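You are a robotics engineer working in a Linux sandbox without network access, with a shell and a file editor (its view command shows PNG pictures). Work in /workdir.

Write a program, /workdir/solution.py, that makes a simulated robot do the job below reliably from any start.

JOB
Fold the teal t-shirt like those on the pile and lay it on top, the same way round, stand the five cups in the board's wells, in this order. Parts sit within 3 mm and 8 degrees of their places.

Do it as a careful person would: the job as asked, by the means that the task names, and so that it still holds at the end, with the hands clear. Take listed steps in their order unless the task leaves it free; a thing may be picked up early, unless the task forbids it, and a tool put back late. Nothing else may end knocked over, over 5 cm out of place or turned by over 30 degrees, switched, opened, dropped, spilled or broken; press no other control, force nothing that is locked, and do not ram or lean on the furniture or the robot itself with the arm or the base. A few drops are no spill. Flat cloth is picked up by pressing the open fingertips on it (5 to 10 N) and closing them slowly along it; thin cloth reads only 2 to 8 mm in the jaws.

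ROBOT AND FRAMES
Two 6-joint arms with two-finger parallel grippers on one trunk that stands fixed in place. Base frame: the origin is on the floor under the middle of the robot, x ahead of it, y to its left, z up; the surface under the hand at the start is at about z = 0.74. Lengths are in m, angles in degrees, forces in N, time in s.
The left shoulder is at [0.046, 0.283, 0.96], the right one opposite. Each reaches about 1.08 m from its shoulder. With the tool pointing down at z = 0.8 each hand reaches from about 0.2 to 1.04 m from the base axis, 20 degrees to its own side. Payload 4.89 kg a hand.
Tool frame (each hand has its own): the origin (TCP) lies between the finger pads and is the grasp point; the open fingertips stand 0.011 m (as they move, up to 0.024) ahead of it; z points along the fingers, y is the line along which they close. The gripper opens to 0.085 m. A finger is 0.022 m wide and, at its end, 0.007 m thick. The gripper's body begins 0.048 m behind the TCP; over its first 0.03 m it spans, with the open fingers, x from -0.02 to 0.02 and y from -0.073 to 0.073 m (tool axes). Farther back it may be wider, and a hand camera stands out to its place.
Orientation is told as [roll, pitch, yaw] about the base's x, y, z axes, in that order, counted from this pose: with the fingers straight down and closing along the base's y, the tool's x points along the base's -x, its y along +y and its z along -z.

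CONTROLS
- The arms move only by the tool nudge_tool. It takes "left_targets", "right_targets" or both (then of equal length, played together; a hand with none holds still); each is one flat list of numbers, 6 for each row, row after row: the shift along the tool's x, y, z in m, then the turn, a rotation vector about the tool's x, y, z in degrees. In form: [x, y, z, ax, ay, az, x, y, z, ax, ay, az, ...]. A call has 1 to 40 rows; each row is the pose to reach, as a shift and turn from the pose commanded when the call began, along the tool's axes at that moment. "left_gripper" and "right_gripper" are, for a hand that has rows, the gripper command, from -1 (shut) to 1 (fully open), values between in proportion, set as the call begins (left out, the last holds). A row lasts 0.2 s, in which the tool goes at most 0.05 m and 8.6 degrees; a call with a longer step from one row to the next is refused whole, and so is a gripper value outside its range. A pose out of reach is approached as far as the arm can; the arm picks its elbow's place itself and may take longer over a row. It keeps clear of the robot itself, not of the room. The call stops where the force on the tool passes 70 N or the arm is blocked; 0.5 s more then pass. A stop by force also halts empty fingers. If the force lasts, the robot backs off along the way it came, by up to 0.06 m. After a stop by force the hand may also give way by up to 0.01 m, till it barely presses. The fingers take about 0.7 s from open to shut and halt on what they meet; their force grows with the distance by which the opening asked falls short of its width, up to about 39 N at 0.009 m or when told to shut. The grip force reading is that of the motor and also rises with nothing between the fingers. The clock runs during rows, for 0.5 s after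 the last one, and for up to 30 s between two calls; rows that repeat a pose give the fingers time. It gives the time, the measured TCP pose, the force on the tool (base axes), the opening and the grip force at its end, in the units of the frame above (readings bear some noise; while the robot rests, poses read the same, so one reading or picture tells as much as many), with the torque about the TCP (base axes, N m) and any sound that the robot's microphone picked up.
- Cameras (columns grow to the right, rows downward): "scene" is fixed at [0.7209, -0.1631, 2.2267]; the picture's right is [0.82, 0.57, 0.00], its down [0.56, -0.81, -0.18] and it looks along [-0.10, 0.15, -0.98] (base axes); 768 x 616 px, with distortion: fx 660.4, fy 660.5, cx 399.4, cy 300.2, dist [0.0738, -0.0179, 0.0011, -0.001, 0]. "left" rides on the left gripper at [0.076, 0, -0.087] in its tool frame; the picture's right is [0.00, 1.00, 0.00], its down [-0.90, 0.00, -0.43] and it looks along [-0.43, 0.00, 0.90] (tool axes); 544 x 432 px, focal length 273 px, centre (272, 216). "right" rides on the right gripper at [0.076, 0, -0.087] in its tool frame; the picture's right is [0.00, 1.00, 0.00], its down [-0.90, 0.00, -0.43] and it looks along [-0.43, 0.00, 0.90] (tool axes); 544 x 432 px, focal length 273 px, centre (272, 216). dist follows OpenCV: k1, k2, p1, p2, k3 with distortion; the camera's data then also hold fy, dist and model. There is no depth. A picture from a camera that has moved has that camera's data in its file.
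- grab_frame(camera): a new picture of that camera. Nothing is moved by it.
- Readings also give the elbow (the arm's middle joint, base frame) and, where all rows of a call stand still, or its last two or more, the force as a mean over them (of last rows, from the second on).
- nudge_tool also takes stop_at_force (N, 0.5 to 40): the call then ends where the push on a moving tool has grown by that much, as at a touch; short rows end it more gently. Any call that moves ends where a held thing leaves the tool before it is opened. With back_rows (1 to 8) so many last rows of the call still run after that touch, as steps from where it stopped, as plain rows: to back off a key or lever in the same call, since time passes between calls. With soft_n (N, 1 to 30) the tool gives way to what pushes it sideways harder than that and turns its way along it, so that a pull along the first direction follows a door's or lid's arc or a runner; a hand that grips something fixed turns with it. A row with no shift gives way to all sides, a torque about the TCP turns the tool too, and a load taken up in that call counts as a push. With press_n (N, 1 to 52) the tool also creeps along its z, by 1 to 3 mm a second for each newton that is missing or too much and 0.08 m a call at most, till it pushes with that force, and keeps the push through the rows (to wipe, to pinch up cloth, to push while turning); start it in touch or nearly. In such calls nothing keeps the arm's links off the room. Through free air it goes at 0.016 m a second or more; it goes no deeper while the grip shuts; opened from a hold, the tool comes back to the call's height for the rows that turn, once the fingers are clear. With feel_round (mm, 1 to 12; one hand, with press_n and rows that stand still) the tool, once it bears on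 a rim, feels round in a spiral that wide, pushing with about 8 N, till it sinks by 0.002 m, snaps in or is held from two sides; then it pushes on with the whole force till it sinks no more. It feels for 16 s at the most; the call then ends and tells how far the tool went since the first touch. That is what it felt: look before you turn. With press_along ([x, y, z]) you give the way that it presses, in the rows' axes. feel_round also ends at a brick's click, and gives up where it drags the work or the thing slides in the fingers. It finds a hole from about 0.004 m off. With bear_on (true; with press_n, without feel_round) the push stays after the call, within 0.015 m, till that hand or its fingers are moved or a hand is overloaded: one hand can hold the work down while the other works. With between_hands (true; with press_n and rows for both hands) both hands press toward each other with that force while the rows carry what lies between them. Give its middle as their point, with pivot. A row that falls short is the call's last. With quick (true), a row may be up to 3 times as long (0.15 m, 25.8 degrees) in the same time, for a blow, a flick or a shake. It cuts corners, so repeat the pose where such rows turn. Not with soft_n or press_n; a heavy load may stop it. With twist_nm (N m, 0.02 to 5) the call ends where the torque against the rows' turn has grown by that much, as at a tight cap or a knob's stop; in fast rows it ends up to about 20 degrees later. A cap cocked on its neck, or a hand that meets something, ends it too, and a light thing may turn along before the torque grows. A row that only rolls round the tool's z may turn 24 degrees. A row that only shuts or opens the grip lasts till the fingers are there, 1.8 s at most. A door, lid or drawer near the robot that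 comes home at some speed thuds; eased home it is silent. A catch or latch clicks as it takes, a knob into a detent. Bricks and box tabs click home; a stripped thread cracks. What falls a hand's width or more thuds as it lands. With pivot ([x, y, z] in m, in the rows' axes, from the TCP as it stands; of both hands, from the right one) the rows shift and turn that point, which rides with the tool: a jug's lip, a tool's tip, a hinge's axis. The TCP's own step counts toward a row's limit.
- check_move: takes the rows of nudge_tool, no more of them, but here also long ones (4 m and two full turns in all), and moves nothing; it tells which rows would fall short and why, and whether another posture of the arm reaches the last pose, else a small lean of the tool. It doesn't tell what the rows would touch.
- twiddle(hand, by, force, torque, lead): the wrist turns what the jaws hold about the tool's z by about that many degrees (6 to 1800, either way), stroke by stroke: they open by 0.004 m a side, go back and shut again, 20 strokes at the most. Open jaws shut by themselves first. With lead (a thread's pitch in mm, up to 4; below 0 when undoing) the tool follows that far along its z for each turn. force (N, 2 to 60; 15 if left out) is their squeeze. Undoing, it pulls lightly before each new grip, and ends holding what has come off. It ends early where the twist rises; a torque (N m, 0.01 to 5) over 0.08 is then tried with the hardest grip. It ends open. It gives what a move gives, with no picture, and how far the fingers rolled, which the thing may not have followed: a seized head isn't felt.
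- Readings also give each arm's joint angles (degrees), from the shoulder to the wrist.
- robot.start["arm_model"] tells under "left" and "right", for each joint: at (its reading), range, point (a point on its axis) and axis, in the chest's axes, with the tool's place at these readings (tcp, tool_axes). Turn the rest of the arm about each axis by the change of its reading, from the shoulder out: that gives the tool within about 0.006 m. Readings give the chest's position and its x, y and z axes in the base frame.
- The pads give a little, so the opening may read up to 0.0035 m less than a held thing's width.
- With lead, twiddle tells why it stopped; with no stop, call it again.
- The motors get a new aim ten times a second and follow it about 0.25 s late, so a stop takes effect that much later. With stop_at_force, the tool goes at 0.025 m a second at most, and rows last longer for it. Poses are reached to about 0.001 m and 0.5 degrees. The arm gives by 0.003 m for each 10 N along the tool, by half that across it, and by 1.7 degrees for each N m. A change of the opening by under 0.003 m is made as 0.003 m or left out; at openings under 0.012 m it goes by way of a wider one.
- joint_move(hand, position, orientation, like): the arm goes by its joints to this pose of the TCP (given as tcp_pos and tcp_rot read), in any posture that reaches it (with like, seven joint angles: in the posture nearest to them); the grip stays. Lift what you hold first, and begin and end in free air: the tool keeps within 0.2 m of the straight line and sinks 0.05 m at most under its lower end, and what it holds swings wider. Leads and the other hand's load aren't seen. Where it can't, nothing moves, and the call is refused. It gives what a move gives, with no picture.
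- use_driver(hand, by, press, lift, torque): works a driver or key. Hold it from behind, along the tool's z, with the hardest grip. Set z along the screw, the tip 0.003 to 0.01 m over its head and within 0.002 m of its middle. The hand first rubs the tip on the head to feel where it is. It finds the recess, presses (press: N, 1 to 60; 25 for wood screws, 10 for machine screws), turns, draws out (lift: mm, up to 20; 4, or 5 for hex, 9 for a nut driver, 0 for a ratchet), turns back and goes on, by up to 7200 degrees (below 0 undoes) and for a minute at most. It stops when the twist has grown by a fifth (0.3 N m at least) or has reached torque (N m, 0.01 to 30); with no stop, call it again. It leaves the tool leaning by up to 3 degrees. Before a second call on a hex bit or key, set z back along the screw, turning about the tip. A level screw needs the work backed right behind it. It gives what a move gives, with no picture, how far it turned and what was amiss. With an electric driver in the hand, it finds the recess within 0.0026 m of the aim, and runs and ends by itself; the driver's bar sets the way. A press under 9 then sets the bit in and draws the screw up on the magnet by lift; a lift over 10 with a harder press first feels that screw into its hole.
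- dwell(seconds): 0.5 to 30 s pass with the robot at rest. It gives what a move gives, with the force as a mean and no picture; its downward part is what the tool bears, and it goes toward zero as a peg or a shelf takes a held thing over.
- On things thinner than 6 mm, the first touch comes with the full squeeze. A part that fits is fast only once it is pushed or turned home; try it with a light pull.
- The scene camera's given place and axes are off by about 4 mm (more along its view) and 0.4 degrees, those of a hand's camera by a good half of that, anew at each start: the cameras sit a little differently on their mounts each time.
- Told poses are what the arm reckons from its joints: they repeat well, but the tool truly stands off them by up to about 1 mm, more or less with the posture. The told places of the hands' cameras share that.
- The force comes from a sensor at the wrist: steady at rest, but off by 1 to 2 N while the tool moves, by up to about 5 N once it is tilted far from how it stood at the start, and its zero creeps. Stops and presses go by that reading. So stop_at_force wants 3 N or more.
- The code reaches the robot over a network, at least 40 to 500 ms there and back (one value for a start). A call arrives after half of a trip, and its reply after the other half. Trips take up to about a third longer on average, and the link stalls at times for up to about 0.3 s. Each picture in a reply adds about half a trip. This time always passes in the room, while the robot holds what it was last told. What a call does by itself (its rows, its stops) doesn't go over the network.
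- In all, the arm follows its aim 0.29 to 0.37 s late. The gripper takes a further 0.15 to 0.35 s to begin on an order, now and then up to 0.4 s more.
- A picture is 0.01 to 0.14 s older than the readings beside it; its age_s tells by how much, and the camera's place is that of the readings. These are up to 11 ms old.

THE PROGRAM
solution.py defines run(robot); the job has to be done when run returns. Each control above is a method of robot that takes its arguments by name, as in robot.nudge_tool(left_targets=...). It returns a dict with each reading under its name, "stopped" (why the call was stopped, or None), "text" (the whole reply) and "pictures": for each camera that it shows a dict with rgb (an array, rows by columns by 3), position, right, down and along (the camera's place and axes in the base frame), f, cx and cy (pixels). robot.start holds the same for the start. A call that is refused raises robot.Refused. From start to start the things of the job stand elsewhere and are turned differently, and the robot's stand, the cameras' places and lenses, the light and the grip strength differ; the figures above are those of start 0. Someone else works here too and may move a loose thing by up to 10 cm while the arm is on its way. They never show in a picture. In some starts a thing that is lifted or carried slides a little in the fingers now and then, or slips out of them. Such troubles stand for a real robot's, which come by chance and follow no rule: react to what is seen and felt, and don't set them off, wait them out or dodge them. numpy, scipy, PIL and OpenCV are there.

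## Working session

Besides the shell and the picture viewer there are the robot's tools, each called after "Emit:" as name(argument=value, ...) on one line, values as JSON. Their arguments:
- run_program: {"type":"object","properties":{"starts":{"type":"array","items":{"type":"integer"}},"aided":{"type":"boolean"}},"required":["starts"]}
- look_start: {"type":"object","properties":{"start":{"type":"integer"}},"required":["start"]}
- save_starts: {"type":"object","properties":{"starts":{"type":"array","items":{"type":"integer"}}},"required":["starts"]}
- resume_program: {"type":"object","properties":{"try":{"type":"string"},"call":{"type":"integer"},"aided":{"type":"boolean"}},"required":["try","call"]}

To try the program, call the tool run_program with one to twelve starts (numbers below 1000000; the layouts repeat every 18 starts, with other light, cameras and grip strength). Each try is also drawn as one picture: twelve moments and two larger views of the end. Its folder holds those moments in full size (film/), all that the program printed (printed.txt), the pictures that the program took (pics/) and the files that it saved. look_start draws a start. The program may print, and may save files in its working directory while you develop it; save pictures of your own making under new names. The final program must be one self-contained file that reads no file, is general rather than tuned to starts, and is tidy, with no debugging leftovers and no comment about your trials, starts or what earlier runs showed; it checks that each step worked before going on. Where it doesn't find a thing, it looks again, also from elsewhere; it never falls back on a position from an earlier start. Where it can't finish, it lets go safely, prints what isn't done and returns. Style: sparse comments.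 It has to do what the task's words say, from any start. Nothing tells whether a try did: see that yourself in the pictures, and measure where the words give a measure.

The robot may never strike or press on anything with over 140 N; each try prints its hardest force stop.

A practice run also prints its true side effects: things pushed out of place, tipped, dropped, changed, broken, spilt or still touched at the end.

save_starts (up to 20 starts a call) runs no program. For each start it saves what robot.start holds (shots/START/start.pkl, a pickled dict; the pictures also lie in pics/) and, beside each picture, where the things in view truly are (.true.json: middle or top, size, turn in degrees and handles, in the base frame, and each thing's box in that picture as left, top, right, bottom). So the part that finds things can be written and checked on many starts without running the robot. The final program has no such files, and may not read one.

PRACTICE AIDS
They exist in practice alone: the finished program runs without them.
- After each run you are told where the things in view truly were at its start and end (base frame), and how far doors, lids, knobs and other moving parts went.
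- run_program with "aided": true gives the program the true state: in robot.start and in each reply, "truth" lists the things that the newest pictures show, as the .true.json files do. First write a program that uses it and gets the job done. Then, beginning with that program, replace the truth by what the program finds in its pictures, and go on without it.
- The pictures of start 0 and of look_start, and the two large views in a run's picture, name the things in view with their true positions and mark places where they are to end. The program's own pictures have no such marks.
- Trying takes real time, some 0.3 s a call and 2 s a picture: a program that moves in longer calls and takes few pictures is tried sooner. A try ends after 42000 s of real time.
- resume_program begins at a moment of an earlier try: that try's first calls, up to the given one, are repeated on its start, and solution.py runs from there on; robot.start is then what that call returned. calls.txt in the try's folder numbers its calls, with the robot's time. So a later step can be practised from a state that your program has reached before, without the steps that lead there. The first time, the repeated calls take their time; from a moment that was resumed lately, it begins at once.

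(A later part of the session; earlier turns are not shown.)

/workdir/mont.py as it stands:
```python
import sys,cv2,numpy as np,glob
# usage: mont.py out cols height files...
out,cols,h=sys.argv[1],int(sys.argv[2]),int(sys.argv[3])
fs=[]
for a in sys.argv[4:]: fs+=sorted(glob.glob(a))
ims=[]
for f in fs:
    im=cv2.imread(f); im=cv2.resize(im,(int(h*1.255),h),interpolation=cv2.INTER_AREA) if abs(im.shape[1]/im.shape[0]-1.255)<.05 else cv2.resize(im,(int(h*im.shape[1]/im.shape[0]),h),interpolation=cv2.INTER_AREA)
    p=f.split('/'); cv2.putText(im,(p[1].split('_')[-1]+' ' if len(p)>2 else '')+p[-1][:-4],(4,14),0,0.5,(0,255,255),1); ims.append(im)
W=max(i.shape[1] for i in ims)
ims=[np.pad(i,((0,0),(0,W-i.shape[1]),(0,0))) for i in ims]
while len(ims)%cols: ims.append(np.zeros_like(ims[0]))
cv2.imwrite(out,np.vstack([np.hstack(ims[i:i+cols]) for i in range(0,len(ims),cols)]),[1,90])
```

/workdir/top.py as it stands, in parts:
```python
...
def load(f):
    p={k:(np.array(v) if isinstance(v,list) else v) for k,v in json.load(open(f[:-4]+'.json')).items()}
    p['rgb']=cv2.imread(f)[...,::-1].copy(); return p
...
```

Emit:
run_program(starts=[18,19,20,21,22,23,24,25,26], aided=true)

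```text
start 18: the program ran to its end; ended at 11 s after 11 calls; force stops 0; side effects: none; picture: runs/013_start18/film.png
truly, at the start (base frame, m): teal t-shirt middle [0.734, 0.05, 0.742], its own corners (two of the hem, then the upper outer ends) [[0.966, 0.216, 0.742], [0.965, -0.117, 0.742], [0.619, -0.203, 0.743], [0.619, 0.302, 0.743]], the middle of its top edge [0.531, 0.05, 0.742], 100% lying open; prize board middle [0.689, 0.433, 0.75], turned -73.0 degrees; prize cup middle [0.635, -0.308, 0.771], turned -105.0 degrees; prize cup middle [0.553, -0.217, 0.771], turned 48.0 degrees; prize cup middle [0.674, -0.387, 0.771], turned 13.0 degrees; prize cup middle [0.52, -0.391, 0.771], turned -89.0 degrees; prize cup middle [0.644, -0.486, 0.771], turned -74.0 degrees; folded teal t-shirt middle [0.87, -0.241, 0.771], turned -78.0 degrees; folded teal t-shirt middle [0.866, -0.248, 0.75], turned -80.0 degrees
truly, at the end (base frame, m): teal t-shirt middle [0.734, 0.05, 0.742], its own corners (two of the hem, then the upper outer ends) [[0.966, 0.216, 0.742], [0.965, -0.117, 0.742], [0.619, -0.203, 0.743], [0.619, 0.302, 0.743]], the middle of its top edge [0.531, 0.05, 0.742], 100% lying open; prize board middle [0.689, 0.433, 0.75], turned -73.0 degrees; prize cup middle [0.635, -0.308, 0.771], turned -105.0 degrees; prize cup middle [0.553, -0.217, 0.771], turned 48.0 degrees; prize cup middle [0.674, -0.387, 0.771], turned 13.0 degrees; prize cup middle [0.52, -0.391, 0.771], turned -89.0 degrees; prize cup middle [0.644, -0.486, 0.771], turned -74.0 degrees; folded teal t-shirt middle [0.87, -0.241, 0.771], turned -78.0 degrees; folded teal t-shirt middle [0.866, -0.248, 0.75], turned -80.0 degrees

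start 19: the program ran to its end; ended at 9 s after 11 calls; force stops 0; side effects: none; picture: runs/013_start19/film.png
truly, at the start (base frame, m): teal t-shirt middle [0.684, 0.0, 0.742], its own corners (two of the hem, then the upper outer ends) [[0.915, 0.167, 0.742], [0.915, -0.166, 0.742], [0.569, -0.252, 0.743], [0.569, 0.252, 0.743]], the middle of its top edge [0.481, 0.0, 0.742], 100% lying open; prize board middle [0.714, 0.391, 0.75], turned -142.0 degrees; prize cup middle [0.494, -0.275, 0.771], turned -140.0 degrees; prize cup middle [0.628, -0.385, 0.771], turned 145.0 degrees; prize cup middle [0.54, -0.357, 0.771], turned -99.0 degrees; prize cup middle [0.583, -0.543, 0.771], turned -109.0 degrees; prize cup middle [0.547, -0.48, 0.771], turned -103.0 degrees; folded teal t-shirt middle [0.807, -0.363, 0.771], turned -77.0 degrees; folded teal t-shirt middle [0.803, -0.37, 0.75], turned -79.0 degrees
truly, at the end (base frame, m): teal t-shirt middle [0.684, 0.0, 0.742], its own corners (two of the hem, then the upper outer ends) [[0.915, 0.167, 0.742], [0.915, -0.166, 0.742], [0.569, -0.252, 0.743], [0.569, 0.252, 0.743]], the middle of its top edge [0.481, 0.0, 0.742], 100% lying open; prize board middle [0.714, 0.391, 0.75], turned -142.0 degrees; prize cup middle [0.494, -0.275, 0.771], turned -140.0 degrees; prize cup middle [0.628, -0.385, 0.771], turned 145.0 degrees; prize cup middle [0.54, -0.357, 0.771], turned -99.0 degrees; prize cup middle [0.583, -0.543, 0.771], turned -109.0 degrees; prize cup middle [0.547, -0.48, 0.771], turned -103.0 degrees; folded teal t-shirt middle [0.807, -0.363, 0.771], turned -77.0 degrees; folded teal t-shirt middle [0.803, -0.37, 0.75], turned -79.0 degrees

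start 20: the program ran to its end; ended at 8 s after 11 calls; force stops 0; side effects: none; picture: runs/013_start20/film.png
truly, at the start (base frame, m): teal t-shirt middle [0.834, 0.0, 0.742], its own corners (two of the hem, then the upper outer ends) [[1.066, 0.166, 0.742], [1.065, -0.167, 0.742], [0.719, -0.253, 0.743], [0.719, 0.252, 0.743]], the middle of its top edge [0.631, 0.0, 0.742], 100% lying open; prize board middle [0.794, 0.436, 0.75], turned 35.0 degrees; prize cup middle [0.636, -0.365, 0.771], turned -117.0 degrees; prize cup middle [0.726, -0.456, 0.771], turned 159.0 degrees; prize cup middle [0.778, -0.526, 0.771], turned -95.0 degrees; prize cup middle [0.811, -0.323, 0.771], turned -117.0 degrees; prize cup middle [0.849, -0.201, 0.771], turned 105.0 degrees
truly, at the end (base frame, m): teal t-shirt middle [0.834, 0.0, 0.742], its own corners (two of the hem, then the upper outer ends) [[1.066, 0.166, 0.742], [1.065, -0.167, 0.742], [0.719, -0.253, 0.743], [0.719, 0.252, 0.743]], the middle of its top edge [0.631, 0.0, 0.742], 100% lying open; prize board middle [0.794, 0.436, 0.75], turned 35.0 degrees; prize cup middle [0.636, -0.365, 0.771], turned -117.0 degrees; prize cup middle [0.726, -0.456, 0.771], turned 159.0 degrees; prize cup middle [0.778, -0.526, 0.771], turned -95.0 degrees; prize cup middle [0.811, -0.323, 0.771], turned -117.0 degrees; prize cup middle [0.849, -0.201, 0.771], turned 105.0 degrees; folded teal t-shirt middle [0.974, -0.354, 0.771], turned -86.0 degrees; folded teal t-shirt middle [0.969, -0.36, 0.75], turned -89.0 degrees

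start 21: the program ran to its end; ended at 9 s after 11 calls; force stops 0; side effects: none; picture: runs/013_start21/film.png
truly, at the start (base frame, m): teal t-shirt middle [0.734, 0.05, 0.742], its own corners (two of the hem, then the upper outer ends) [[0.966, 0.216, 0.742], [0.965, -0.117, 0.742], [0.619, -0.203, 0.743], [0.619, 0.302, 0.743]], the middle of its top edge [0.531, 0.05, 0.742], 100% lying open; prize board middle [0.67, 0.46, 0.75], turned -150.0 degrees; prize cup middle [0.523, -0.281, 0.771], turned -171.0 degrees; prize cup middle [0.642, -0.251, 0.771], turned -22.0 degrees; prize cup middle [0.58, -0.388, 0.771], turned 98.0 degrees; prize cup middle [0.588, -0.26, 0.771], turned -173.0 degrees; prize cup middle [0.615, -0.503, 0.771], turned 32.0 degrees; folded teal t-shirt middle [0.817, -0.274, 0.771], turned -89.0 degrees; folded teal t-shirt middle [0.812, -0.28, 0.75], turned -92.0 degrees
truly, at the end (base frame, m): teal t-shirt middle [0.734, 0.05, 0.742], its own corners (two of the hem, then the upper outer ends) [[0.966, 0.216, 0.742], [0.965, -0.117, 0.742], [0.619, -0.203, 0.743], [0.619, 0.302, 0.743]], the middle of its top edge [0.531, 0.05, 0.742], 100% lying open; prize board middle [0.67, 0.46, 0.75], turned -150.0 degrees; prize cup middle [0.523, -0.281, 0.771], turned -171.0 degrees; prize cup middle [0.642, -0.251, 0.771], turned -22.0 degrees; prize cup middle [0.58, -0.388, 0.771], turned 98.0 degrees; prize cup middle [0.588, -0.26, 0.771], turned -173.0 degrees; prize cup middle [0.615, -0.503, 0.771], turned 32.0 degrees; folded teal t-shirt middle [0.817, -0.274, 0.771], turned -89.0 degrees; folded teal t-shirt middle [0.812, -0.28, 0.75], turned -92.0 degrees

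start 22: the program ran to its end; ended at 10 s after 11 calls; force stops 0; side effects: none; picture: runs/013_start22/film.png
truly, at the start (base frame, m): teal t-shirt middle [0.684, 0.15, 0.742], its own corners (two of the hem, then the upper outer ends) [[0.916, 0.316, 0.742], [0.915, -0.017, 0.742], [0.569, -0.103, 0.743], [0.569, 0.402, 0.743]], the middle of its top edge [0.481, 0.15, 0.742], 100% lying open; prize board middle [0.753, 0.46, 0.75], turned -82.0 degrees; prize cup middle [0.516, -0.112, 0.771], turned -128.0 degrees; prize cup middle [0.579, -0.151, 0.771], turned -104.0 degrees; prize cup middle [0.476, -0.253, 0.771], turned 55.0 degrees; prize cup middle [0.527, -0.358, 0.771], turned -125.0 degrees; prize cup middle [0.468, -0.182, 0.771], turned 82.0 degrees; folded teal t-shirt middle [0.803, -0.157, 0.771], turned -90.0 degrees; folded teal t-shirt middle [0.797, -0.163, 0.75], turned -93.0 degrees
truly, at the end (base frame, m): teal t-shirt middle [0.684, 0.15, 0.742], its own corners (two of the hem, then the upper outer ends) [[0.916, 0.316, 0.742], [0.915, -0.017, 0.742], [0.569, -0.103, 0.743], [0.569, 0.402, 0.743]], the middle of its top edge [0.481, 0.15, 0.742], 100% lying open; prize board middle [0.753, 0.46, 0.75], turned -82.0 degrees; prize cup middle [0.516, -0.112, 0.771], turned -128.0 degrees; prize cup middle [0.579, -0.151, 0.771], turned -104.0 degrees; prize cup middle [0.476, -0.253, 0.771], turned 55.0 degrees; prize cup middle [0.527, -0.358, 0.771], turned -125.0 degrees; prize cup middle [0.468, -0.182, 0.771], turned 82.0 degrees; folded teal t-shirt middle [0.803, -0.157, 0.771], turned -90.0 degrees; folded teal t-shirt middle [0.797, -0.163, 0.75], turned -93.0 degrees

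start 23: the program ran to its end; ended at 9 s after 11 calls; force stops 0; side effects: none; picture: runs/013_start23/film.png
truly, at the start (base frame, m): teal t-shirt middle [0.684, 0.05, 0.742], its own corners (two of the hem, then the upper outer ends) [[0.916, 0.216, 0.742], [0.915, -0.117, 0.742], [0.569, -0.203, 0.743], [0.569, 0.302, 0.743]], the middle of its top edge [0.481, 0.05, 0.742], 100% lying open; prize board middle [0.749, 0.432, 0.75], turned -172.0 degrees; prize cup middle [0.672, -0.459, 0.771], turned -148.0 degrees; prize cup middle [0.494, -0.184, 0.771], turned -74.0 degrees; prize cup middle [0.643, -0.239, 0.771], turned 59.0 degrees; prize cup middle [0.578, -0.373, 0.771], turned -13.0 degrees; prize cup middle [0.55, -0.438, 0.771], turned 40.0 degrees; folded teal t-shirt middle [0.822, -0.303, 0.771], turned -98.0 degrees; folded teal t-shirt middle [0.815, -0.308, 0.75], turned -100.0 degrees
truly, at the end (base frame, m): teal t-shirt middle [0.684, 0.05, 0.742], its own corners (two of the hem, then the upper outer ends) [[0.916, 0.216, 0.742], [0.915, -0.117, 0.742], [0.569, -0.203, 0.743], [0.569, 0.302, 0.743]], the middle of its top edge [0.481, 0.05, 0.742], 100% lying open; prize board middle [0.749, 0.432, 0.75], turned -172.0 degrees; prize cup middle [0.672, -0.459, 0.771], turned -148.0 degrees; prize cup middle [0.494, -0.184, 0.771], turned -74.0 degrees; prize cup middle [0.643, -0.239, 0.771], turned 59.0 degrees; prize cup middle [0.578, -0.373, 0.771], turned -13.0 degrees; prize cup middle [0.55, -0.438, 0.771], turned 40.0 degrees; folded teal t-shirt middle [0.822, -0.303, 0.771], turned -98.0 degrees; folded teal t-shirt middle [0.815, -0.308, 0.75], turned -100.0 degrees

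start 24: the program ran to its end; ended at 11 s after 11 calls; force stops 0; side effects: none; picture: runs/013_start24/film.png
truly, at the start (base frame, m): teal t-shirt middle [0.784, 0.0, 0.742], its own corners (two of the hem, then the upper outer ends) [[1.016, 0.166, 0.742], [1.015, -0.167, 0.742], [0.669, -0.253, 0.743], [0.669, 0.252, 0.743]], the middle of its top edge [0.581, 0.0, 0.742], 100% lying open; prize board middle [0.776, 0.404, 0.75], turned -47.0 degrees; prize cup middle [0.576, -0.291, 0.771], turned 149.0 degrees; prize cup middle [0.565, -0.362, 0.771], turned -77.0 degrees; prize cup middle [0.611, -0.485, 0.771], turned 120.0 degrees; prize cup middle [0.623, -0.361, 0.771], turned -108.0 degrees; prize cup middle [0.564, -0.429, 0.771], turned -89.0 degrees
truly, at the end (base frame, m): teal t-shirt middle [0.784, 0.0, 0.742], its own corners (two of the hem, then the upper outer ends) [[1.016, 0.166, 0.742], [1.015, -0.167, 0.742], [0.669, -0.253, 0.743], [0.669, 0.252, 0.743]], the middle of its top edge [0.581, 0.0, 0.742], 100% lying open; prize board middle [0.776, 0.404, 0.75], turned -47.0 degrees; prize cup middle [0.576, -0.291, 0.771], turned 149.0 degrees; prize cup middle [0.565, -0.362, 0.771], turned -77.0 degrees; prize cup middle [0.611, -0.485, 0.771], turned 120.0 degrees; prize cup middle [0.623, -0.361, 0.771], turned -108.0 degrees; prize cup middle [0.564, -0.429, 0.771], turned -89.0 degrees; folded teal t-shirt middle [0.954, -0.358, 0.771], turned -86.0 degrees; folded teal t-shirt middle [0.949, -0.365, 0.75], turned -89.0 degrees

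start 25: the program ran to its end; ended at 9 s after 11 calls; force stops 0; side effects: none; picture: runs/013_start25/film.png
truly, at the start (base frame, m): teal t-shirt middle [0.834, 0.1, 0.742], its own corners (two of the hem, then the upper outer ends) [[1.065, 0.267, 0.742], [1.065, -0.066, 0.742], [0.719, -0.152, 0.743], [0.719, 0.352, 0.743]], the middle of its top edge [0.631, 0.1, 0.742], 100% lying open; prize board middle [0.853, 0.529, 0.75], turned 69.0 degrees; prize cup middle [0.701, -0.217, 0.771], turned -168.0 degrees; prize cup middle [0.623, -0.328, 0.771], turned -61.0 degrees; prize cup middle [0.726, -0.307, 0.771], turned -147.0 degrees; prize cup middle [0.68, -0.15, 0.771], turned 133.0 degrees; prize cup middle [0.646, -0.216, 0.771], turned -173.0 degrees
truly, at the end (base frame, m): teal t-shirt middle [0.834, 0.1, 0.742], its own corners (two of the hem, then the upper outer ends) [[1.065, 0.267, 0.742], [1.065, -0.066, 0.742], [0.719, -0.152, 0.743], [0.719, 0.352, 0.743]], the middle of its top edge [0.631, 0.1, 0.742], 100% lying open; prize board middle [0.853, 0.529, 0.75], turned 69.0 degrees; prize cup middle [0.701, -0.217, 0.771], turned -168.0 degrees; prize cup middle [0.623, -0.328, 0.771], turned -61.0 degrees; prize cup middle [0.726, -0.307, 0.771], turned -147.0 degrees; prize cup middle [0.68, -0.15, 0.771], turned 133.0 degrees; prize cup middle [0.646, -0.216, 0.771], turned -173.0 degrees; folded teal t-shirt middle [0.928, -0.238, 0.771], turned -89.0 degrees; folded teal t-shirt middle [0.923, -0.244, 0.75], turned -91.0 degrees

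start 26: the program ran to its end; ended at 8 s after 11 calls; force stops 0; side effects: none; picture: runs/013_start26/film.png
truly, at the start (base frame, m): teal t-shirt middle [0.784, 0.0, 0.742], its own corners (two of the hem, then the upper outer ends) [[1.016, 0.166, 0.742], [1.015, -0.167, 0.742], [0.669, -0.253, 0.743], [0.669, 0.252, 0.743]], the middle of its top edge [0.581, 0.0, 0.742], 100% lying open; prize board middle [0.725, 0.406, 0.75], turned -151.0 degrees; prize cup middle [0.584, -0.248, 0.771], turned -170.0 degrees; prize cup middle [0.698, -0.472, 0.771], turned -135.0 degrees; prize cup middle [0.58, -0.332, 0.771], turned -172.0 degrees; prize cup middle [0.682, -0.558, 0.771], turned -84.0 degrees; prize cup middle [0.602, -0.455, 0.771], turned -138.0 degrees; folded teal t-shirt middle [0.909, -0.338, 0.771], turned -77.0 degrees; folded teal t-shirt middle [0.905, -0.345, 0.75], turned -79.0 degrees
truly, at the end (base frame, m): teal t-shirt middle [0.784, 0.0, 0.742], its own corners (two of the hem, then the upper outer ends) [[1.016, 0.166, 0.742], [1.015, -0.167, 0.742], [0.669, -0.253, 0.743], [0.669, 0.252, 0.743]], the middle of its top edge [0.581, 0.0, 0.742], 100% lying open; prize board middle [0.725, 0.406, 0.75], turned -151.0 degrees; prize cup middle [0.584, -0.248, 0.771], turned -170.0 degrees; prize cup middle [0.698, -0.472, 0.771], turned -135.0 degrees; prize cup middle [0.58, -0.332, 0.771], turned -172.0 degrees; prize cup middle [0.682, -0.558, 0.771], turned -84.0 degrees; prize cup middle [0.602, -0.455, 0.771], turned -138.0 degrees; folded teal t-shirt middle [0.909, -0.338, 0.771], turned -77.0 degrees; folded teal t-shirt middle [0.905, -0.345, 0.75], turned -79.0 degrees
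```

Emit:
run_program(starts=[27,28,29,30,31,32,33,34,35], aided=true)

```text
start 27: the program ran to its end; ended at 12 s after 11 calls; force stops 0; side effects: none; picture: runs/014_start27/film.png
truly, at the start (base frame, m): teal t-shirt middle [0.834, 0.0, 0.742], its own corners (two of the hem, then the upper outer ends) [[1.066, 0.166, 0.742], [1.065, -0.167, 0.742], [0.719, -0.253, 0.743], [0.719, 0.252, 0.743]], the middle of its top edge [0.631, 0.0, 0.742], 100% lying open; prize board middle [0.77, 0.364, 0.75], turned -82.0 degrees; prize cup middle [0.691, -0.348, 0.771], turned -95.0 degrees; prize cup middle [0.765, -0.346, 0.771], turned -140.0 degrees; prize cup middle [0.632, -0.304, 0.771], turned 161.0 degrees; prize cup middle [0.656, -0.508, 0.771], turned -165.0 degrees; prize cup middle [0.712, -0.452, 0.771], turned 139.0 degrees
truly, at the end (base frame, m): teal t-shirt middle [0.834, 0.0, 0.742], its own corners (two of the hem, then the upper outer ends) [[1.066, 0.166, 0.742], [1.065, -0.167, 0.742], [0.719, -0.253, 0.743], [0.719, 0.252, 0.743]], the middle of its top edge [0.631, 0.0, 0.742], 100% lying open; prize board middle [0.77, 0.364, 0.75], turned -82.0 degrees; prize cup middle [0.691, -0.348, 0.771], turned -95.0 degrees; prize cup middle [0.765, -0.346, 0.771], turned -140.0 degrees; prize cup middle [0.632, -0.304, 0.771], turned 161.0 degrees; prize cup middle [0.656, -0.508, 0.771], turned -165.0 degrees; prize cup middle [0.712, -0.452, 0.771], turned 139.0 degrees; folded teal t-shirt middle [0.992, -0.303, 0.771], turned -63.0 degrees; folded teal t-shirt middle [0.99, -0.311, 0.75], turned -65.0 degrees

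start 28: the program ran to its end; ended at 12 s after 11 calls; force stops 0; side effects: none; picture: runs/014_start28/film.png
truly, at the start (base frame, m): teal t-shirt middle [0.834, 0.0, 0.742], its own corners (two of the hem, then the upper outer ends) [[1.066, 0.166, 0.742], [1.065, -0.167, 0.742], [0.719, -0.253, 0.743], [0.719, 0.252, 0.743]], the middle of its top edge [0.631, 0.0, 0.742], 100% lying open; prize board middle [0.74, 0.323, 0.75], turned 80.0 degrees; prize cup middle [0.667, -0.425, 0.771], turned 104.0 degrees; prize cup middle [0.791, -0.259, 0.771], turned 129.0 degrees; prize cup middle [0.756, -0.326, 0.771], turned -58.0 degrees; prize cup middle [0.731, -0.393, 0.771], turned 120.0 degrees; prize cup middle [0.703, -0.533, 0.771], turned 61.0 degrees; folded teal t-shirt middle [0.963, -0.337, 0.771], turned -82.0 degrees; folded teal t-shirt middle [0.958, -0.344, 0.75], turned -85.0 degrees
truly, at the end (base frame, m): teal t-shirt middle [0.834, 0.0, 0.742], its own corners (two of the hem, then the upper outer ends) [[1.066, 0.166, 0.742], [1.065, -0.167, 0.742], [0.719, -0.253, 0.743], [0.719, 0.252, 0.743]], the middle of its top edge [0.631, 0.0, 0.742], 100% lying open; prize board middle [0.74, 0.323, 0.75], turned 80.0 degrees; prize cup middle [0.667, -0.425, 0.771], turned 104.0 degrees; prize cup middle [0.791, -0.259, 0.771], turned 129.0 degrees; prize cup middle [0.756, -0.326, 0.771], turned -58.0 degrees; prize cup middle [0.731, -0.393, 0.771], turned 120.0 degrees; prize cup middle [0.703, -0.533, 0.771], turned 61.0 degrees; folded teal t-shirt middle [0.963, -0.337, 0.771], turned -82.0 degrees; folded teal t-shirt middle [0.958, -0.344, 0.75], turned -85.0 degrees

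start 29: the program ran to its end; ended at 11 s after 11 calls; force stops 0; side effects: none; picture: runs/014_start29/film.png
truly, at the start (base frame, m): teal t-shirt middle [0.784, 0.15, 0.742], its own corners (two of the hem, then the upper outer ends) [[1.016, 0.316, 0.742], [1.015, -0.017, 0.742], [0.669, -0.103, 0.743], [0.669, 0.402, 0.743]], the middle of its top edge [0.581, 0.15, 0.742], 100% lying open; prize board middle [0.865, 0.461, 0.75], turned -93.0 degrees; prize cup middle [0.612, -0.347, 0.771], turned 14.0 degrees; prize cup middle [0.659, -0.251, 0.771], turned 86.0 degrees; prize cup middle [0.623, -0.085, 0.771], turned -12.0 degrees; prize cup middle [0.671, -0.383, 0.771], turned -135.0 degrees; prize cup middle [0.568, -0.124, 0.771], turned -5.0 degrees; folded teal t-shirt middle [0.823, -0.224, 0.771], turned -90.0 degrees; folded teal t-shirt middle [0.818, -0.23, 0.75], turned -93.0 degrees
truly, at the end (base frame, m): teal t-shirt middle [0.784, 0.15, 0.742], its own corners (two of the hem, then the upper outer ends) [[1.016, 0.316, 0.742], [1.015, -0.017, 0.742], [0.669, -0.103, 0.743], [0.669, 0.402, 0.743]], the middle of its top edge [0.581, 0.15, 0.742], 100% lying open; prize board middle [0.865, 0.461, 0.75], turned -93.0 degrees; prize cup middle [0.612, -0.347, 0.771], turned 14.0 degrees; prize cup middle [0.659, -0.251, 0.771], turned 86.0 degrees; prize cup middle [0.623, -0.085, 0.771], turned -12.0 degrees; prize cup middle [0.671, -0.383, 0.771], turned -135.0 degrees; prize cup middle [0.568, -0.124, 0.771], turned -5.0 degrees; folded teal t-shirt middle [0.823, -0.224, 0.771], turned -90.0 degrees; folded teal t-shirt middle [0.818, -0.23, 0.75], turned -93.0 degrees

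start 30: the program ran to its end; ended at 12 s after 11 calls; force stops 0; side effects: none; picture: runs/014_start30/film.png
truly, at the start (base frame, m): teal t-shirt middle [0.834, 0.05, 0.742], its own corners (two of the hem, then the upper outer ends) [[1.066, 0.216, 0.742], [1.065, -0.117, 0.742], [0.719, -0.203, 0.743], [0.719, 0.302, 0.743]], the middle of its top edge [0.631, 0.05, 0.742], 100% lying open; prize board middle [0.77, 0.452, 0.75], turned 106.0 degrees; prize cup middle [0.622, -0.333, 0.771], turned -151.0 degrees; prize cup middle [0.635, -0.404, 0.771], turned -166.0 degrees; prize cup middle [0.701, -0.475, 0.771], turned 112.0 degrees; prize cup middle [0.678, -0.303, 0.771], turned 93.0 degrees; prize cup middle [0.641, -0.218, 0.771], turned 16.0 degrees; folded teal t-shirt middle [0.887, -0.34, 0.771], turned -98.0 degrees; folded teal t-shirt middle [0.881, -0.345, 0.75], turned -100.0 degrees
truly, at the end (base frame, m): teal t-shirt middle [0.834, 0.05, 0.742], its own corners (two of the hem, then the upper outer ends) [[1.066, 0.216, 0.742], [1.065, -0.117, 0.742], [0.719, -0.203, 0.743], [0.719, 0.302, 0.743]], the middle of its top edge [0.631, 0.05, 0.742], 100% lying open; prize board middle [0.77, 0.452, 0.75], turned 106.0 degrees; prize cup middle [0.622, -0.333, 0.771], turned -151.0 degrees; prize cup middle [0.635, -0.404, 0.771], turned -166.0 degrees; prize cup middle [0.701, -0.475, 0.771], turned 112.0 degrees; prize cup middle [0.678, -0.303, 0.771], turned 93.0 degrees; prize cup middle [0.641, -0.218, 0.771], turned 16.0 degrees; folded teal t-shirt middle [0.887, -0.34, 0.771], turned -98.0 degrees; folded teal t-shirt middle [0.881, -0.345, 0.75], turned -100.0 degrees

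start 31: the program ran to its end; ended at 8 s after 11 calls; force stops 0; side effects: none; picture: runs/014_start31/film.png
truly, at the start (base frame, m): teal t-shirt middle [0.734, 0.1, 0.742], its own corners (two of the hem, then the upper outer ends) [[0.966, 0.266, 0.742], [0.965, -0.067, 0.742], [0.619, -0.153, 0.743], [0.619, 0.352, 0.743]], the middle of its top edge [0.531, 0.1, 0.742], 100% lying open; prize board middle [0.792, 0.492, 0.75], turned -137.0 degrees; prize cup middle [0.549, -0.14, 0.771], turned 135.0 degrees; prize cup middle [0.624, -0.285, 0.771], turned -11.0 degrees; prize cup middle [0.563, -0.453, 0.771], turned 107.0 degrees; prize cup middle [0.513, -0.382, 0.771], turned -13.0 degrees; prize cup middle [0.531, -0.299, 0.771], turned -127.0 degrees; folded teal t-shirt middle [0.806, -0.279, 0.771], turned -64.0 degrees; folded teal t-shirt middle [0.803, -0.287, 0.75], turned -67.0 degrees
truly, at the end (base frame, m): teal t-shirt middle [0.734, 0.1, 0.742], its own corners (two of the hem, then the upper outer ends) [[0.966, 0.266, 0.742], [0.965, -0.067, 0.742], [0.619, -0.153, 0.743], [0.619, 0.352, 0.743]], the middle of its top edge [0.531, 0.1, 0.742], 100% lying open; prize board middle [0.792, 0.492, 0.75], turned -137.0 degrees; prize cup middle [0.549, -0.14, 0.771], turned 135.0 degrees; prize cup middle [0.624, -0.285, 0.771], turned -11.0 degrees; prize cup middle [0.563, -0.453, 0.771], turned 107.0 degrees; prize cup middle [0.513, -0.382, 0.771], turned -13.0 degrees; prize cup middle [0.531, -0.299, 0.771], turned -127.0 degrees; folded teal t-shirt middle [0.806, -0.279, 0.771], turned -64.0 degrees; folded teal t-shirt middle [0.803, -0.287, 0.75], turned -67.0 degrees

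start 32: the program ran to its end; ended at 10 s after 11 calls; force stops 0; side effects: none; picture: runs/014_start32/film.png
truly, at the start (base frame, m): teal t-shirt middle [0.834, -0.05, 0.742], its own corners (two of the hem, then the upper outer ends) [[1.066, 0.116, 0.742], [1.065, -0.217, 0.742], [0.719, -0.303, 0.743], [0.719, 0.202, 0.743]], the middle of its top edge [0.631, -0.05, 0.742], 100% lying open; prize board middle [0.825, 0.417, 0.75], turned -136.0 degrees; prize cup middle [0.609, -0.536, 0.771], turned -117.0 degrees; prize cup middle [0.635, -0.357, 0.771], turned -172.0 degrees; prize cup middle [0.751, -0.486, 0.771], turned -144.0 degrees; prize cup middle [0.669, -0.548, 0.771], turned -170.0 degrees; prize cup middle [0.712, -0.405, 0.771], turned -97.0 degrees
truly, at the end (base frame, m): teal t-shirt middle [0.834, -0.05, 0.742], its own corners (two of the hem, then the upper outer ends) [[1.066, 0.116, 0.742], [1.065, -0.217, 0.742], [0.719, -0.303, 0.743], [0.719, 0.202, 0.743]], the middle of its top edge [0.631, -0.05, 0.742], 100% lying open; prize board middle [0.825, 0.417, 0.75], turned -136.0 degrees; prize cup middle [0.609, -0.536, 0.771], turned -117.0 degrees; prize cup middle [0.635, -0.357, 0.771], turned -172.0 degrees; prize cup middle [0.751, -0.486, 0.771], turned -144.0 degrees; prize cup middle [0.669, -0.548, 0.771], turned -170.0 degrees; prize cup middle [0.712, -0.405, 0.771], turned -97.0 degrees; folded teal t-shirt middle [0.941, -0.41, 0.75], turned -111.0 degrees; folded teal t-shirt middle [0.948, -0.406, 0.771], turned -109.0 degrees

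start 33: the program ran to its end; ended at 7 s after 11 calls; force stops 0; side effects: none; picture: runs/014_start33/film.png
truly, at the start (base frame, m): teal t-shirt middle [0.784, 0.0, 0.742], its own corners (two of the hem, then the upper outer ends) [[1.016, 0.166, 0.742], [1.015, -0.167, 0.742], [0.669, -0.253, 0.743], [0.669, 0.252, 0.743]], the middle of its top edge [0.581, 0.0, 0.742], 100% lying open; prize board middle [0.721, 0.438, 0.75], turned -148.0 degrees; prize cup middle [0.58, -0.315, 0.771], turned 79.0 degrees; prize cup middle [0.677, -0.311, 0.771], turned -143.0 degrees; prize cup middle [0.578, -0.396, 0.771], turned -75.0 degrees; prize cup middle [0.657, -0.463, 0.771], turned -136.0 degrees; prize cup middle [0.585, -0.471, 0.771], turned -57.0 degrees
truly, at the end (base frame, m): teal t-shirt middle [0.784, 0.0, 0.742], its own corners (two of the hem, then the upper outer ends) [[1.016, 0.166, 0.742], [1.015, -0.167, 0.742], [0.669, -0.253, 0.743], [0.669, 0.252, 0.743]], the middle of its top edge [0.581, 0.0, 0.742], 100% lying open; prize board middle [0.721, 0.438, 0.75], turned -148.0 degrees; prize cup middle [0.58, -0.315, 0.771], turned 79.0 degrees; prize cup middle [0.677, -0.311, 0.771], turned -143.0 degrees; prize cup middle [0.578, -0.396, 0.771], turned -75.0 degrees; prize cup middle [0.657, -0.463, 0.771], turned -136.0 degrees; prize cup middle [0.585, -0.471, 0.771], turned -57.0 degrees; folded teal t-shirt middle [0.896, -0.373, 0.771], turned -70.0 degrees; folded teal t-shirt middle [0.893, -0.381, 0.75], turned -72.0 degrees

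start 34: the program ran to its end; ended at 13 s after 11 calls; force stops 0; side effects: none; picture: runs/014_start34/film.png
truly, at the start (base frame, m): teal t-shirt middle [0.734, 0.0, 0.742], its own corners (two of the hem, then the upper outer ends) [[0.966, 0.166, 0.742], [0.965, -0.167, 0.742], [0.619, -0.253, 0.743], [0.619, 0.252, 0.743]], the middle of its top edge [0.531, 0.0, 0.742], 100% lying open; prize board middle [0.732, 0.436, 0.75], turned 20.0 degrees; prize cup middle [0.708, -0.485, 0.771], turned -41.0 degrees; prize cup middle [0.52, -0.38, 0.771], turned 165.0 degrees; prize cup middle [0.525, -0.31, 0.771], turned 110.0 degrees; prize cup middle [0.574, -0.416, 0.771], turned 143.0 degrees; prize cup middle [0.654, -0.303, 0.771], turned 30.0 degrees; folded teal t-shirt middle [0.847, -0.281, 0.771], turned -86.0 degrees; folded teal t-shirt middle [0.842, -0.288, 0.75], turned -88.0 degrees
truly, at the end (base frame, m): teal t-shirt middle [0.734, 0.0, 0.742], its own corners (two of the hem, then the upper outer ends) [[0.966, 0.166, 0.742], [0.965, -0.167, 0.742], [0.619, -0.253, 0.743], [0.619, 0.252, 0.743]], the middle of its top edge [0.531, 0.0, 0.742], 100% lying open; prize board middle [0.732, 0.436, 0.75], turned 20.0 degrees; prize cup middle [0.708, -0.485, 0.771], turned -41.0 degrees; prize cup middle [0.52, -0.38, 0.771], turned 165.0 degrees; prize cup middle [0.525, -0.31, 0.771], turned 110.0 degrees; prize cup middle [0.574, -0.416, 0.771], turned 143.0 degrees; prize cup middle [0.654, -0.303, 0.771], turned 30.0 degrees; folded teal t-shirt middle [0.847, -0.281, 0.771], turned -86.0 degrees; folded teal t-shirt middle [0.842, -0.288, 0.75], turned -88.0 degrees

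start 35: the program ran to its end; ended at 8 s after 11 calls; force stops 0; side effects: none; picture: runs/014_start35/film.png
truly, at the start (base frame, m): teal t-shirt middle [0.679, -0.026, 0.742], its own corners (two of the hem, then the upper outer ends) [[0.911, 0.139, 0.742], [0.91, -0.194, 0.742], [0.563, -0.278, 0.743], [0.565, 0.227, 0.743]], the middle of its top edge [0.476, -0.025, 0.742], 100% lying open; prize board middle [0.585, 0.277, 0.75], turned -83.0 degrees; prize cup middle [0.612, -0.532, 0.771], turned 125.0 degrees; prize cup middle [0.616, -0.341, 0.771], turned 124.0 degrees; prize cup middle [0.515, -0.282, 0.771], turned -70.0 degrees; prize cup middle [0.482, -0.542, 0.771], turned -41.0 degrees; prize cup middle [0.507, -0.446, 0.771], turned -126.0 degrees
truly, at the end (base frame, m): teal t-shirt middle [0.679, -0.026, 0.742], its own corners (two of the hem, then the upper outer ends) [[0.911, 0.139, 0.742], [0.91, -0.194, 0.742], [0.563, -0.278, 0.743], [0.565, 0.227, 0.743]], the middle of its top edge [0.476, -0.025, 0.742], 100% lying open; prize board middle [0.585, 0.277, 0.75], turned -83.0 degrees; prize cup middle [0.612, -0.532, 0.771], turned 125.0 degrees; prize cup middle [0.616, -0.341, 0.771], turned 124.0 degrees; prize cup middle [0.515, -0.282, 0.771], turned -70.0 degrees; prize cup middle [0.482, -0.542, 0.771], turned -41.0 degrees; prize cup middle [0.507, -0.446, 0.771], turned -126.0 degrees; folded teal t-shirt middle [0.81, -0.392, 0.771], turned -81.0 degrees; folded teal t-shirt middle [0.805, -0.398, 0.75], turned -84.0 degrees
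```

```bash
cd /workdir; ls runs/013_start18 runs/013_start18/pics
python3 mont.py v/a.jpg 3 500 runs/013_start18/pics/008_left.png runs/013_start18/pics/009_right.png runs/013_start18/pics/011_right.png runs/013_start20/pics/008_left.png runs/013_start20/pics/009_right.png runs/013_start20/pics/011_right.png
```

```text
runs/013_start18:
calls.txt
film
film.png
pics
printed.txt
solution.py
truth.json

runs/013_start18/pics:
000_left.json
000_left.png
000_right.json
000_right.png
000_scene.json
000_scene.png
002_left.json
002_left.png
003_right.json
003_right.png
005_left.json
005_left.png
007_right.json
007_right.png
009_left.json
009_left.png
010_right.json
010_right.png
013_right.json
013_right.pngTraceback (most recent call last):
  File "/workdir/mont.py", line 10, in <module>
    W=max(i.shape[1] for i in ims)
ValueError: max() iterable argument is empty
```

View /workdir/v/a.jpg

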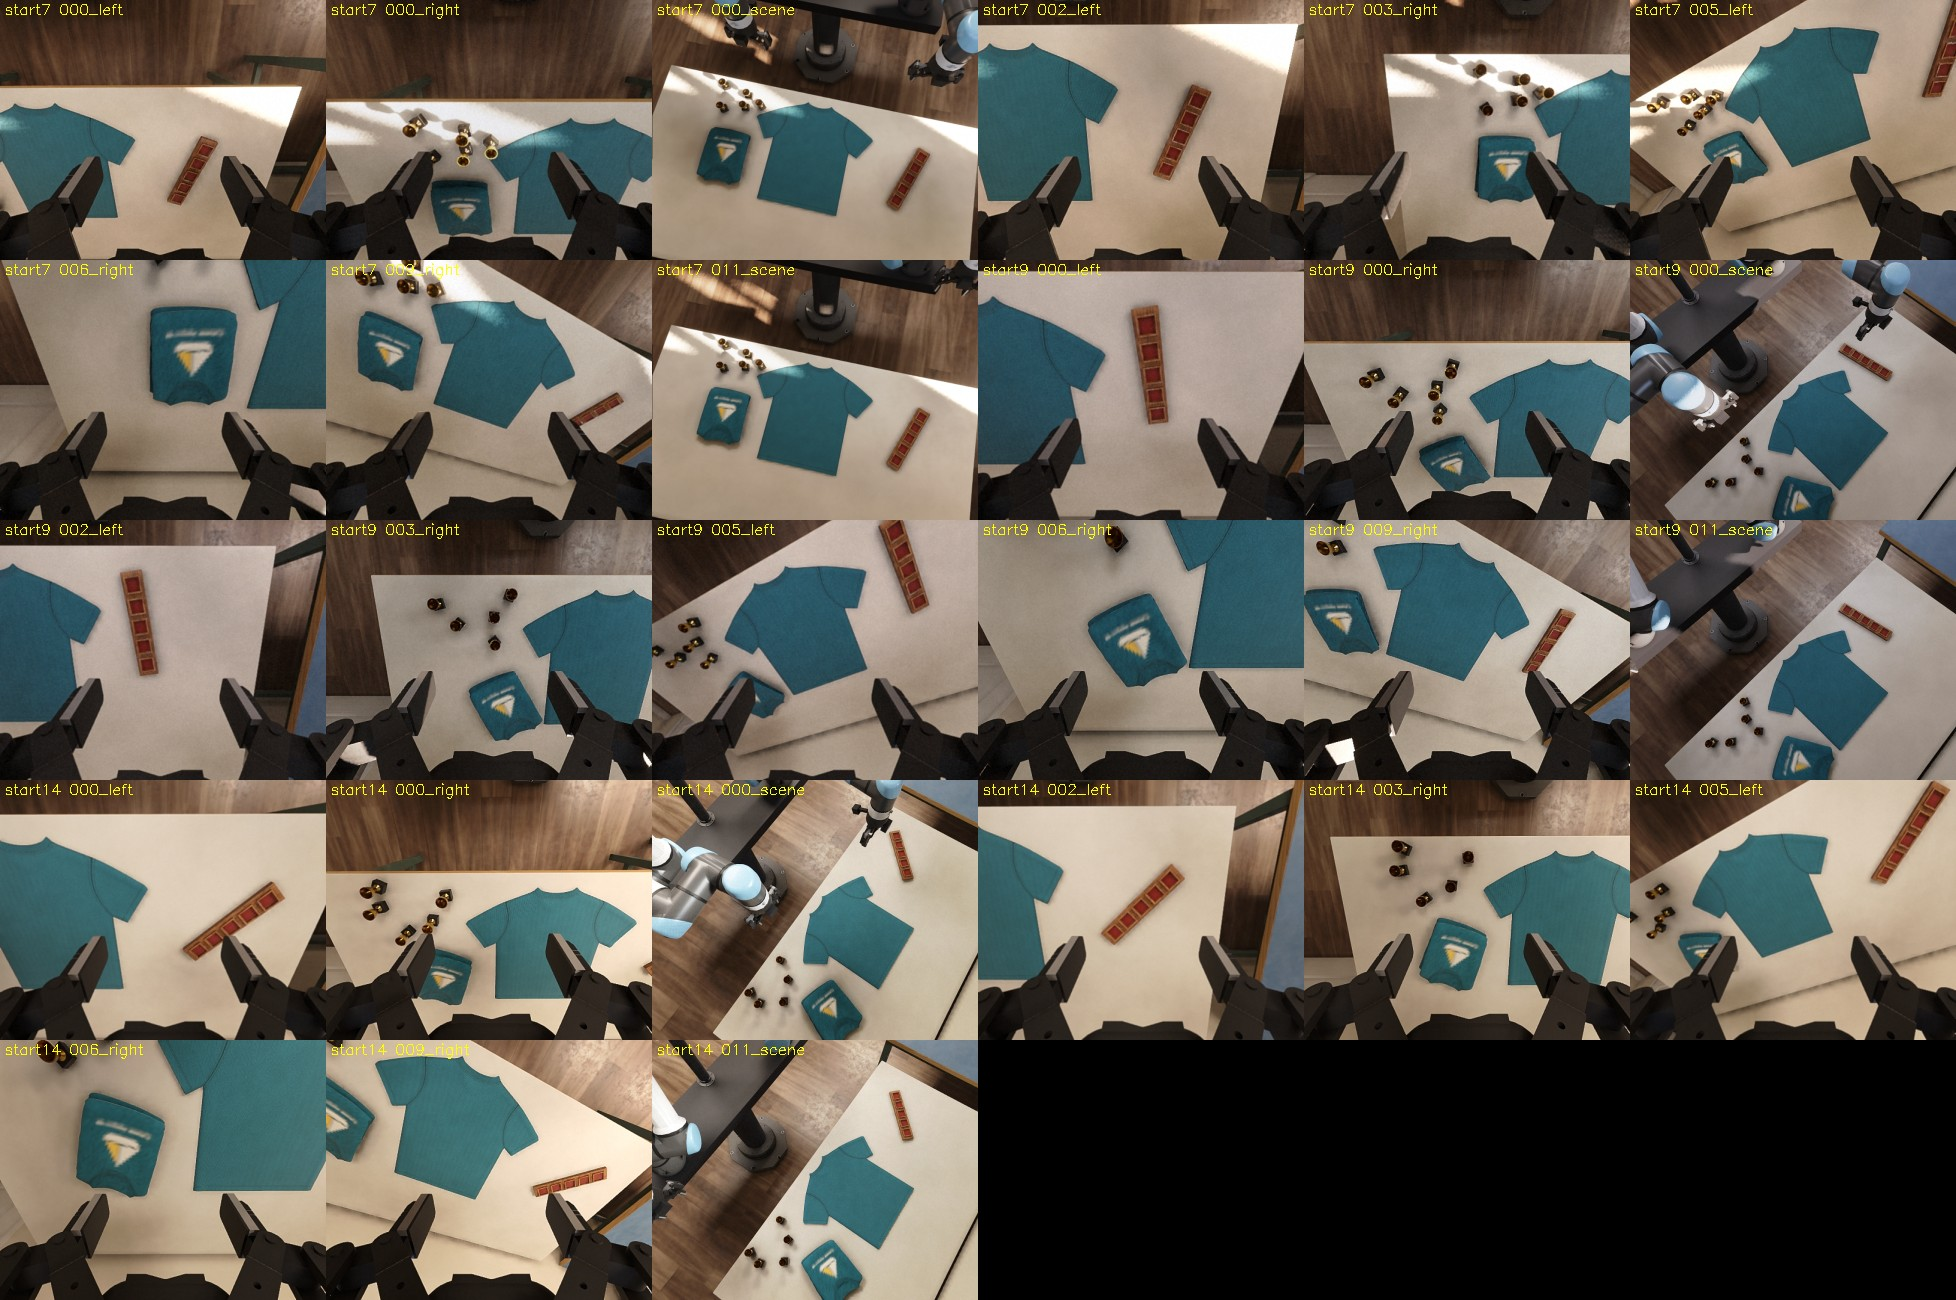

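```bash
cd /workdir; python3 mont.py v/a.jpg 3 432 runs/013_start18/pics/009_left.png runs/013_start18/pics/010_right.png runs/013_start18/pics/013_right.png runs/013_start20/pics/009_left.png runs/013_start20/pics/010_right.png runs/013_start20/pics/013_right.png
cat > lay.py <<'E'
import json,glob,numpy as np
def layouts():
    L={}
    for k in range(18):
        d=glob.glob(f'/workdir/runs/01[34]_start{18+k}')[0]
        T=json.load(open(d+'/truth.json'))
        def uniq(name):
            out=[]
            for t in T:
                if t['name']==name and all(np.linalg.norm(np.subtract(t['centre'],o['centre']))>0.004 for o in out): out.append(t)
            return out
        top=max(uniq('folded teal t-shirt'),key=lambda t:t['centre'][2])
        b=uniq('prize board')[0]
        L[k]=dict(dir=d,neck=np.array(uniq('teal t-shirt')[0]['neck']),pile=np.array(top['centre']),pile_az=top['yaw']+90,board=np.array(b['centre']),board_az=b['yaw']+90,cups=[(np.array(c['centre']),c['yaw']) for c in uniq('prize cup')])
    return L
if __name__=='__main__':
    import cv2
    ims=[]
    for k,l in layouts().items():
        s=330; im=np.full((int(.85*s),int(1.4*s*.75),3),255,np.uint8)
        s=s*.75; im=np.full((int(.85*s),int(1.4*s),3),255,np.uint8)
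        px=lambda p:(int((0.7-p[1])*s),int((1.2-p[0])*s))
        def poly(c,az,pts,col):
            a=np.radians(az); e=np.array([np.cos(a),np.sin(a)]); n=np.array([-e[1],e[0]])
            cv2.polylines(im,[np.array([px(c[:2]+u*e+v*n) for u,v in pts])],True,col,1,cv2.LINE_AA)
        h=[(-.02,.052),(.02,.14),(.088,.254),(.178,.2),(.162,.166),(.435,.166)]
        poly(l['neck'],0,h+[(u,-v) for u,v in h[::-1]],(128,128,0))
        poly(l['pile'],l['pile_az'],[(.114,.094),(.114,-.094),(-.114,-.094),(-.114,.094)],(128,128,0))
        poly(l['board'],l['board_az'],[(.137,.027),(.137,-.027),(-.137,-.027),(-.137,.027)],(0,0,200))
        for c,y in l['cups']: poly(c,y,[(.015,.015),(.015,-.015),(-.015,-.015),(-.015,.015)],(0,0,0))
        cv2.circle(im,px([.06,.42]),int(1.09*s),(255,0,0),1); cv2.circle(im,px([.06,-.42]),int(1.09*s),(0,180,0),1)
        a=np.radians(l['pile_az']); e=np.array([np.cos(a),np.sin(a)]); n=np.array([-e[1],e[0]])
        q=l['pile'][:2]+.085*e+.047*n; cv2.circle(im,px(q),3,(255,0,0),-1)
        d=np.linalg.norm(q-[.06,.42])-1.09; d0=np.linalg.norm(l['pile'][:2]-.10*e+.047*n-[.06,.42])-1.09
        cv2.putText(im,f'{k} d={d:.3f} end={d0:.3f}',(2,12),0,.45,(0,0,0),1); ims.append(im)
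    cv2.imwrite('v/b.jpg',np.vstack([np.hstack(ims[i:i+3]) for i in range(0,18,3)]),[1,90])
E
python3 lay.py
```

```text
(no output)
```

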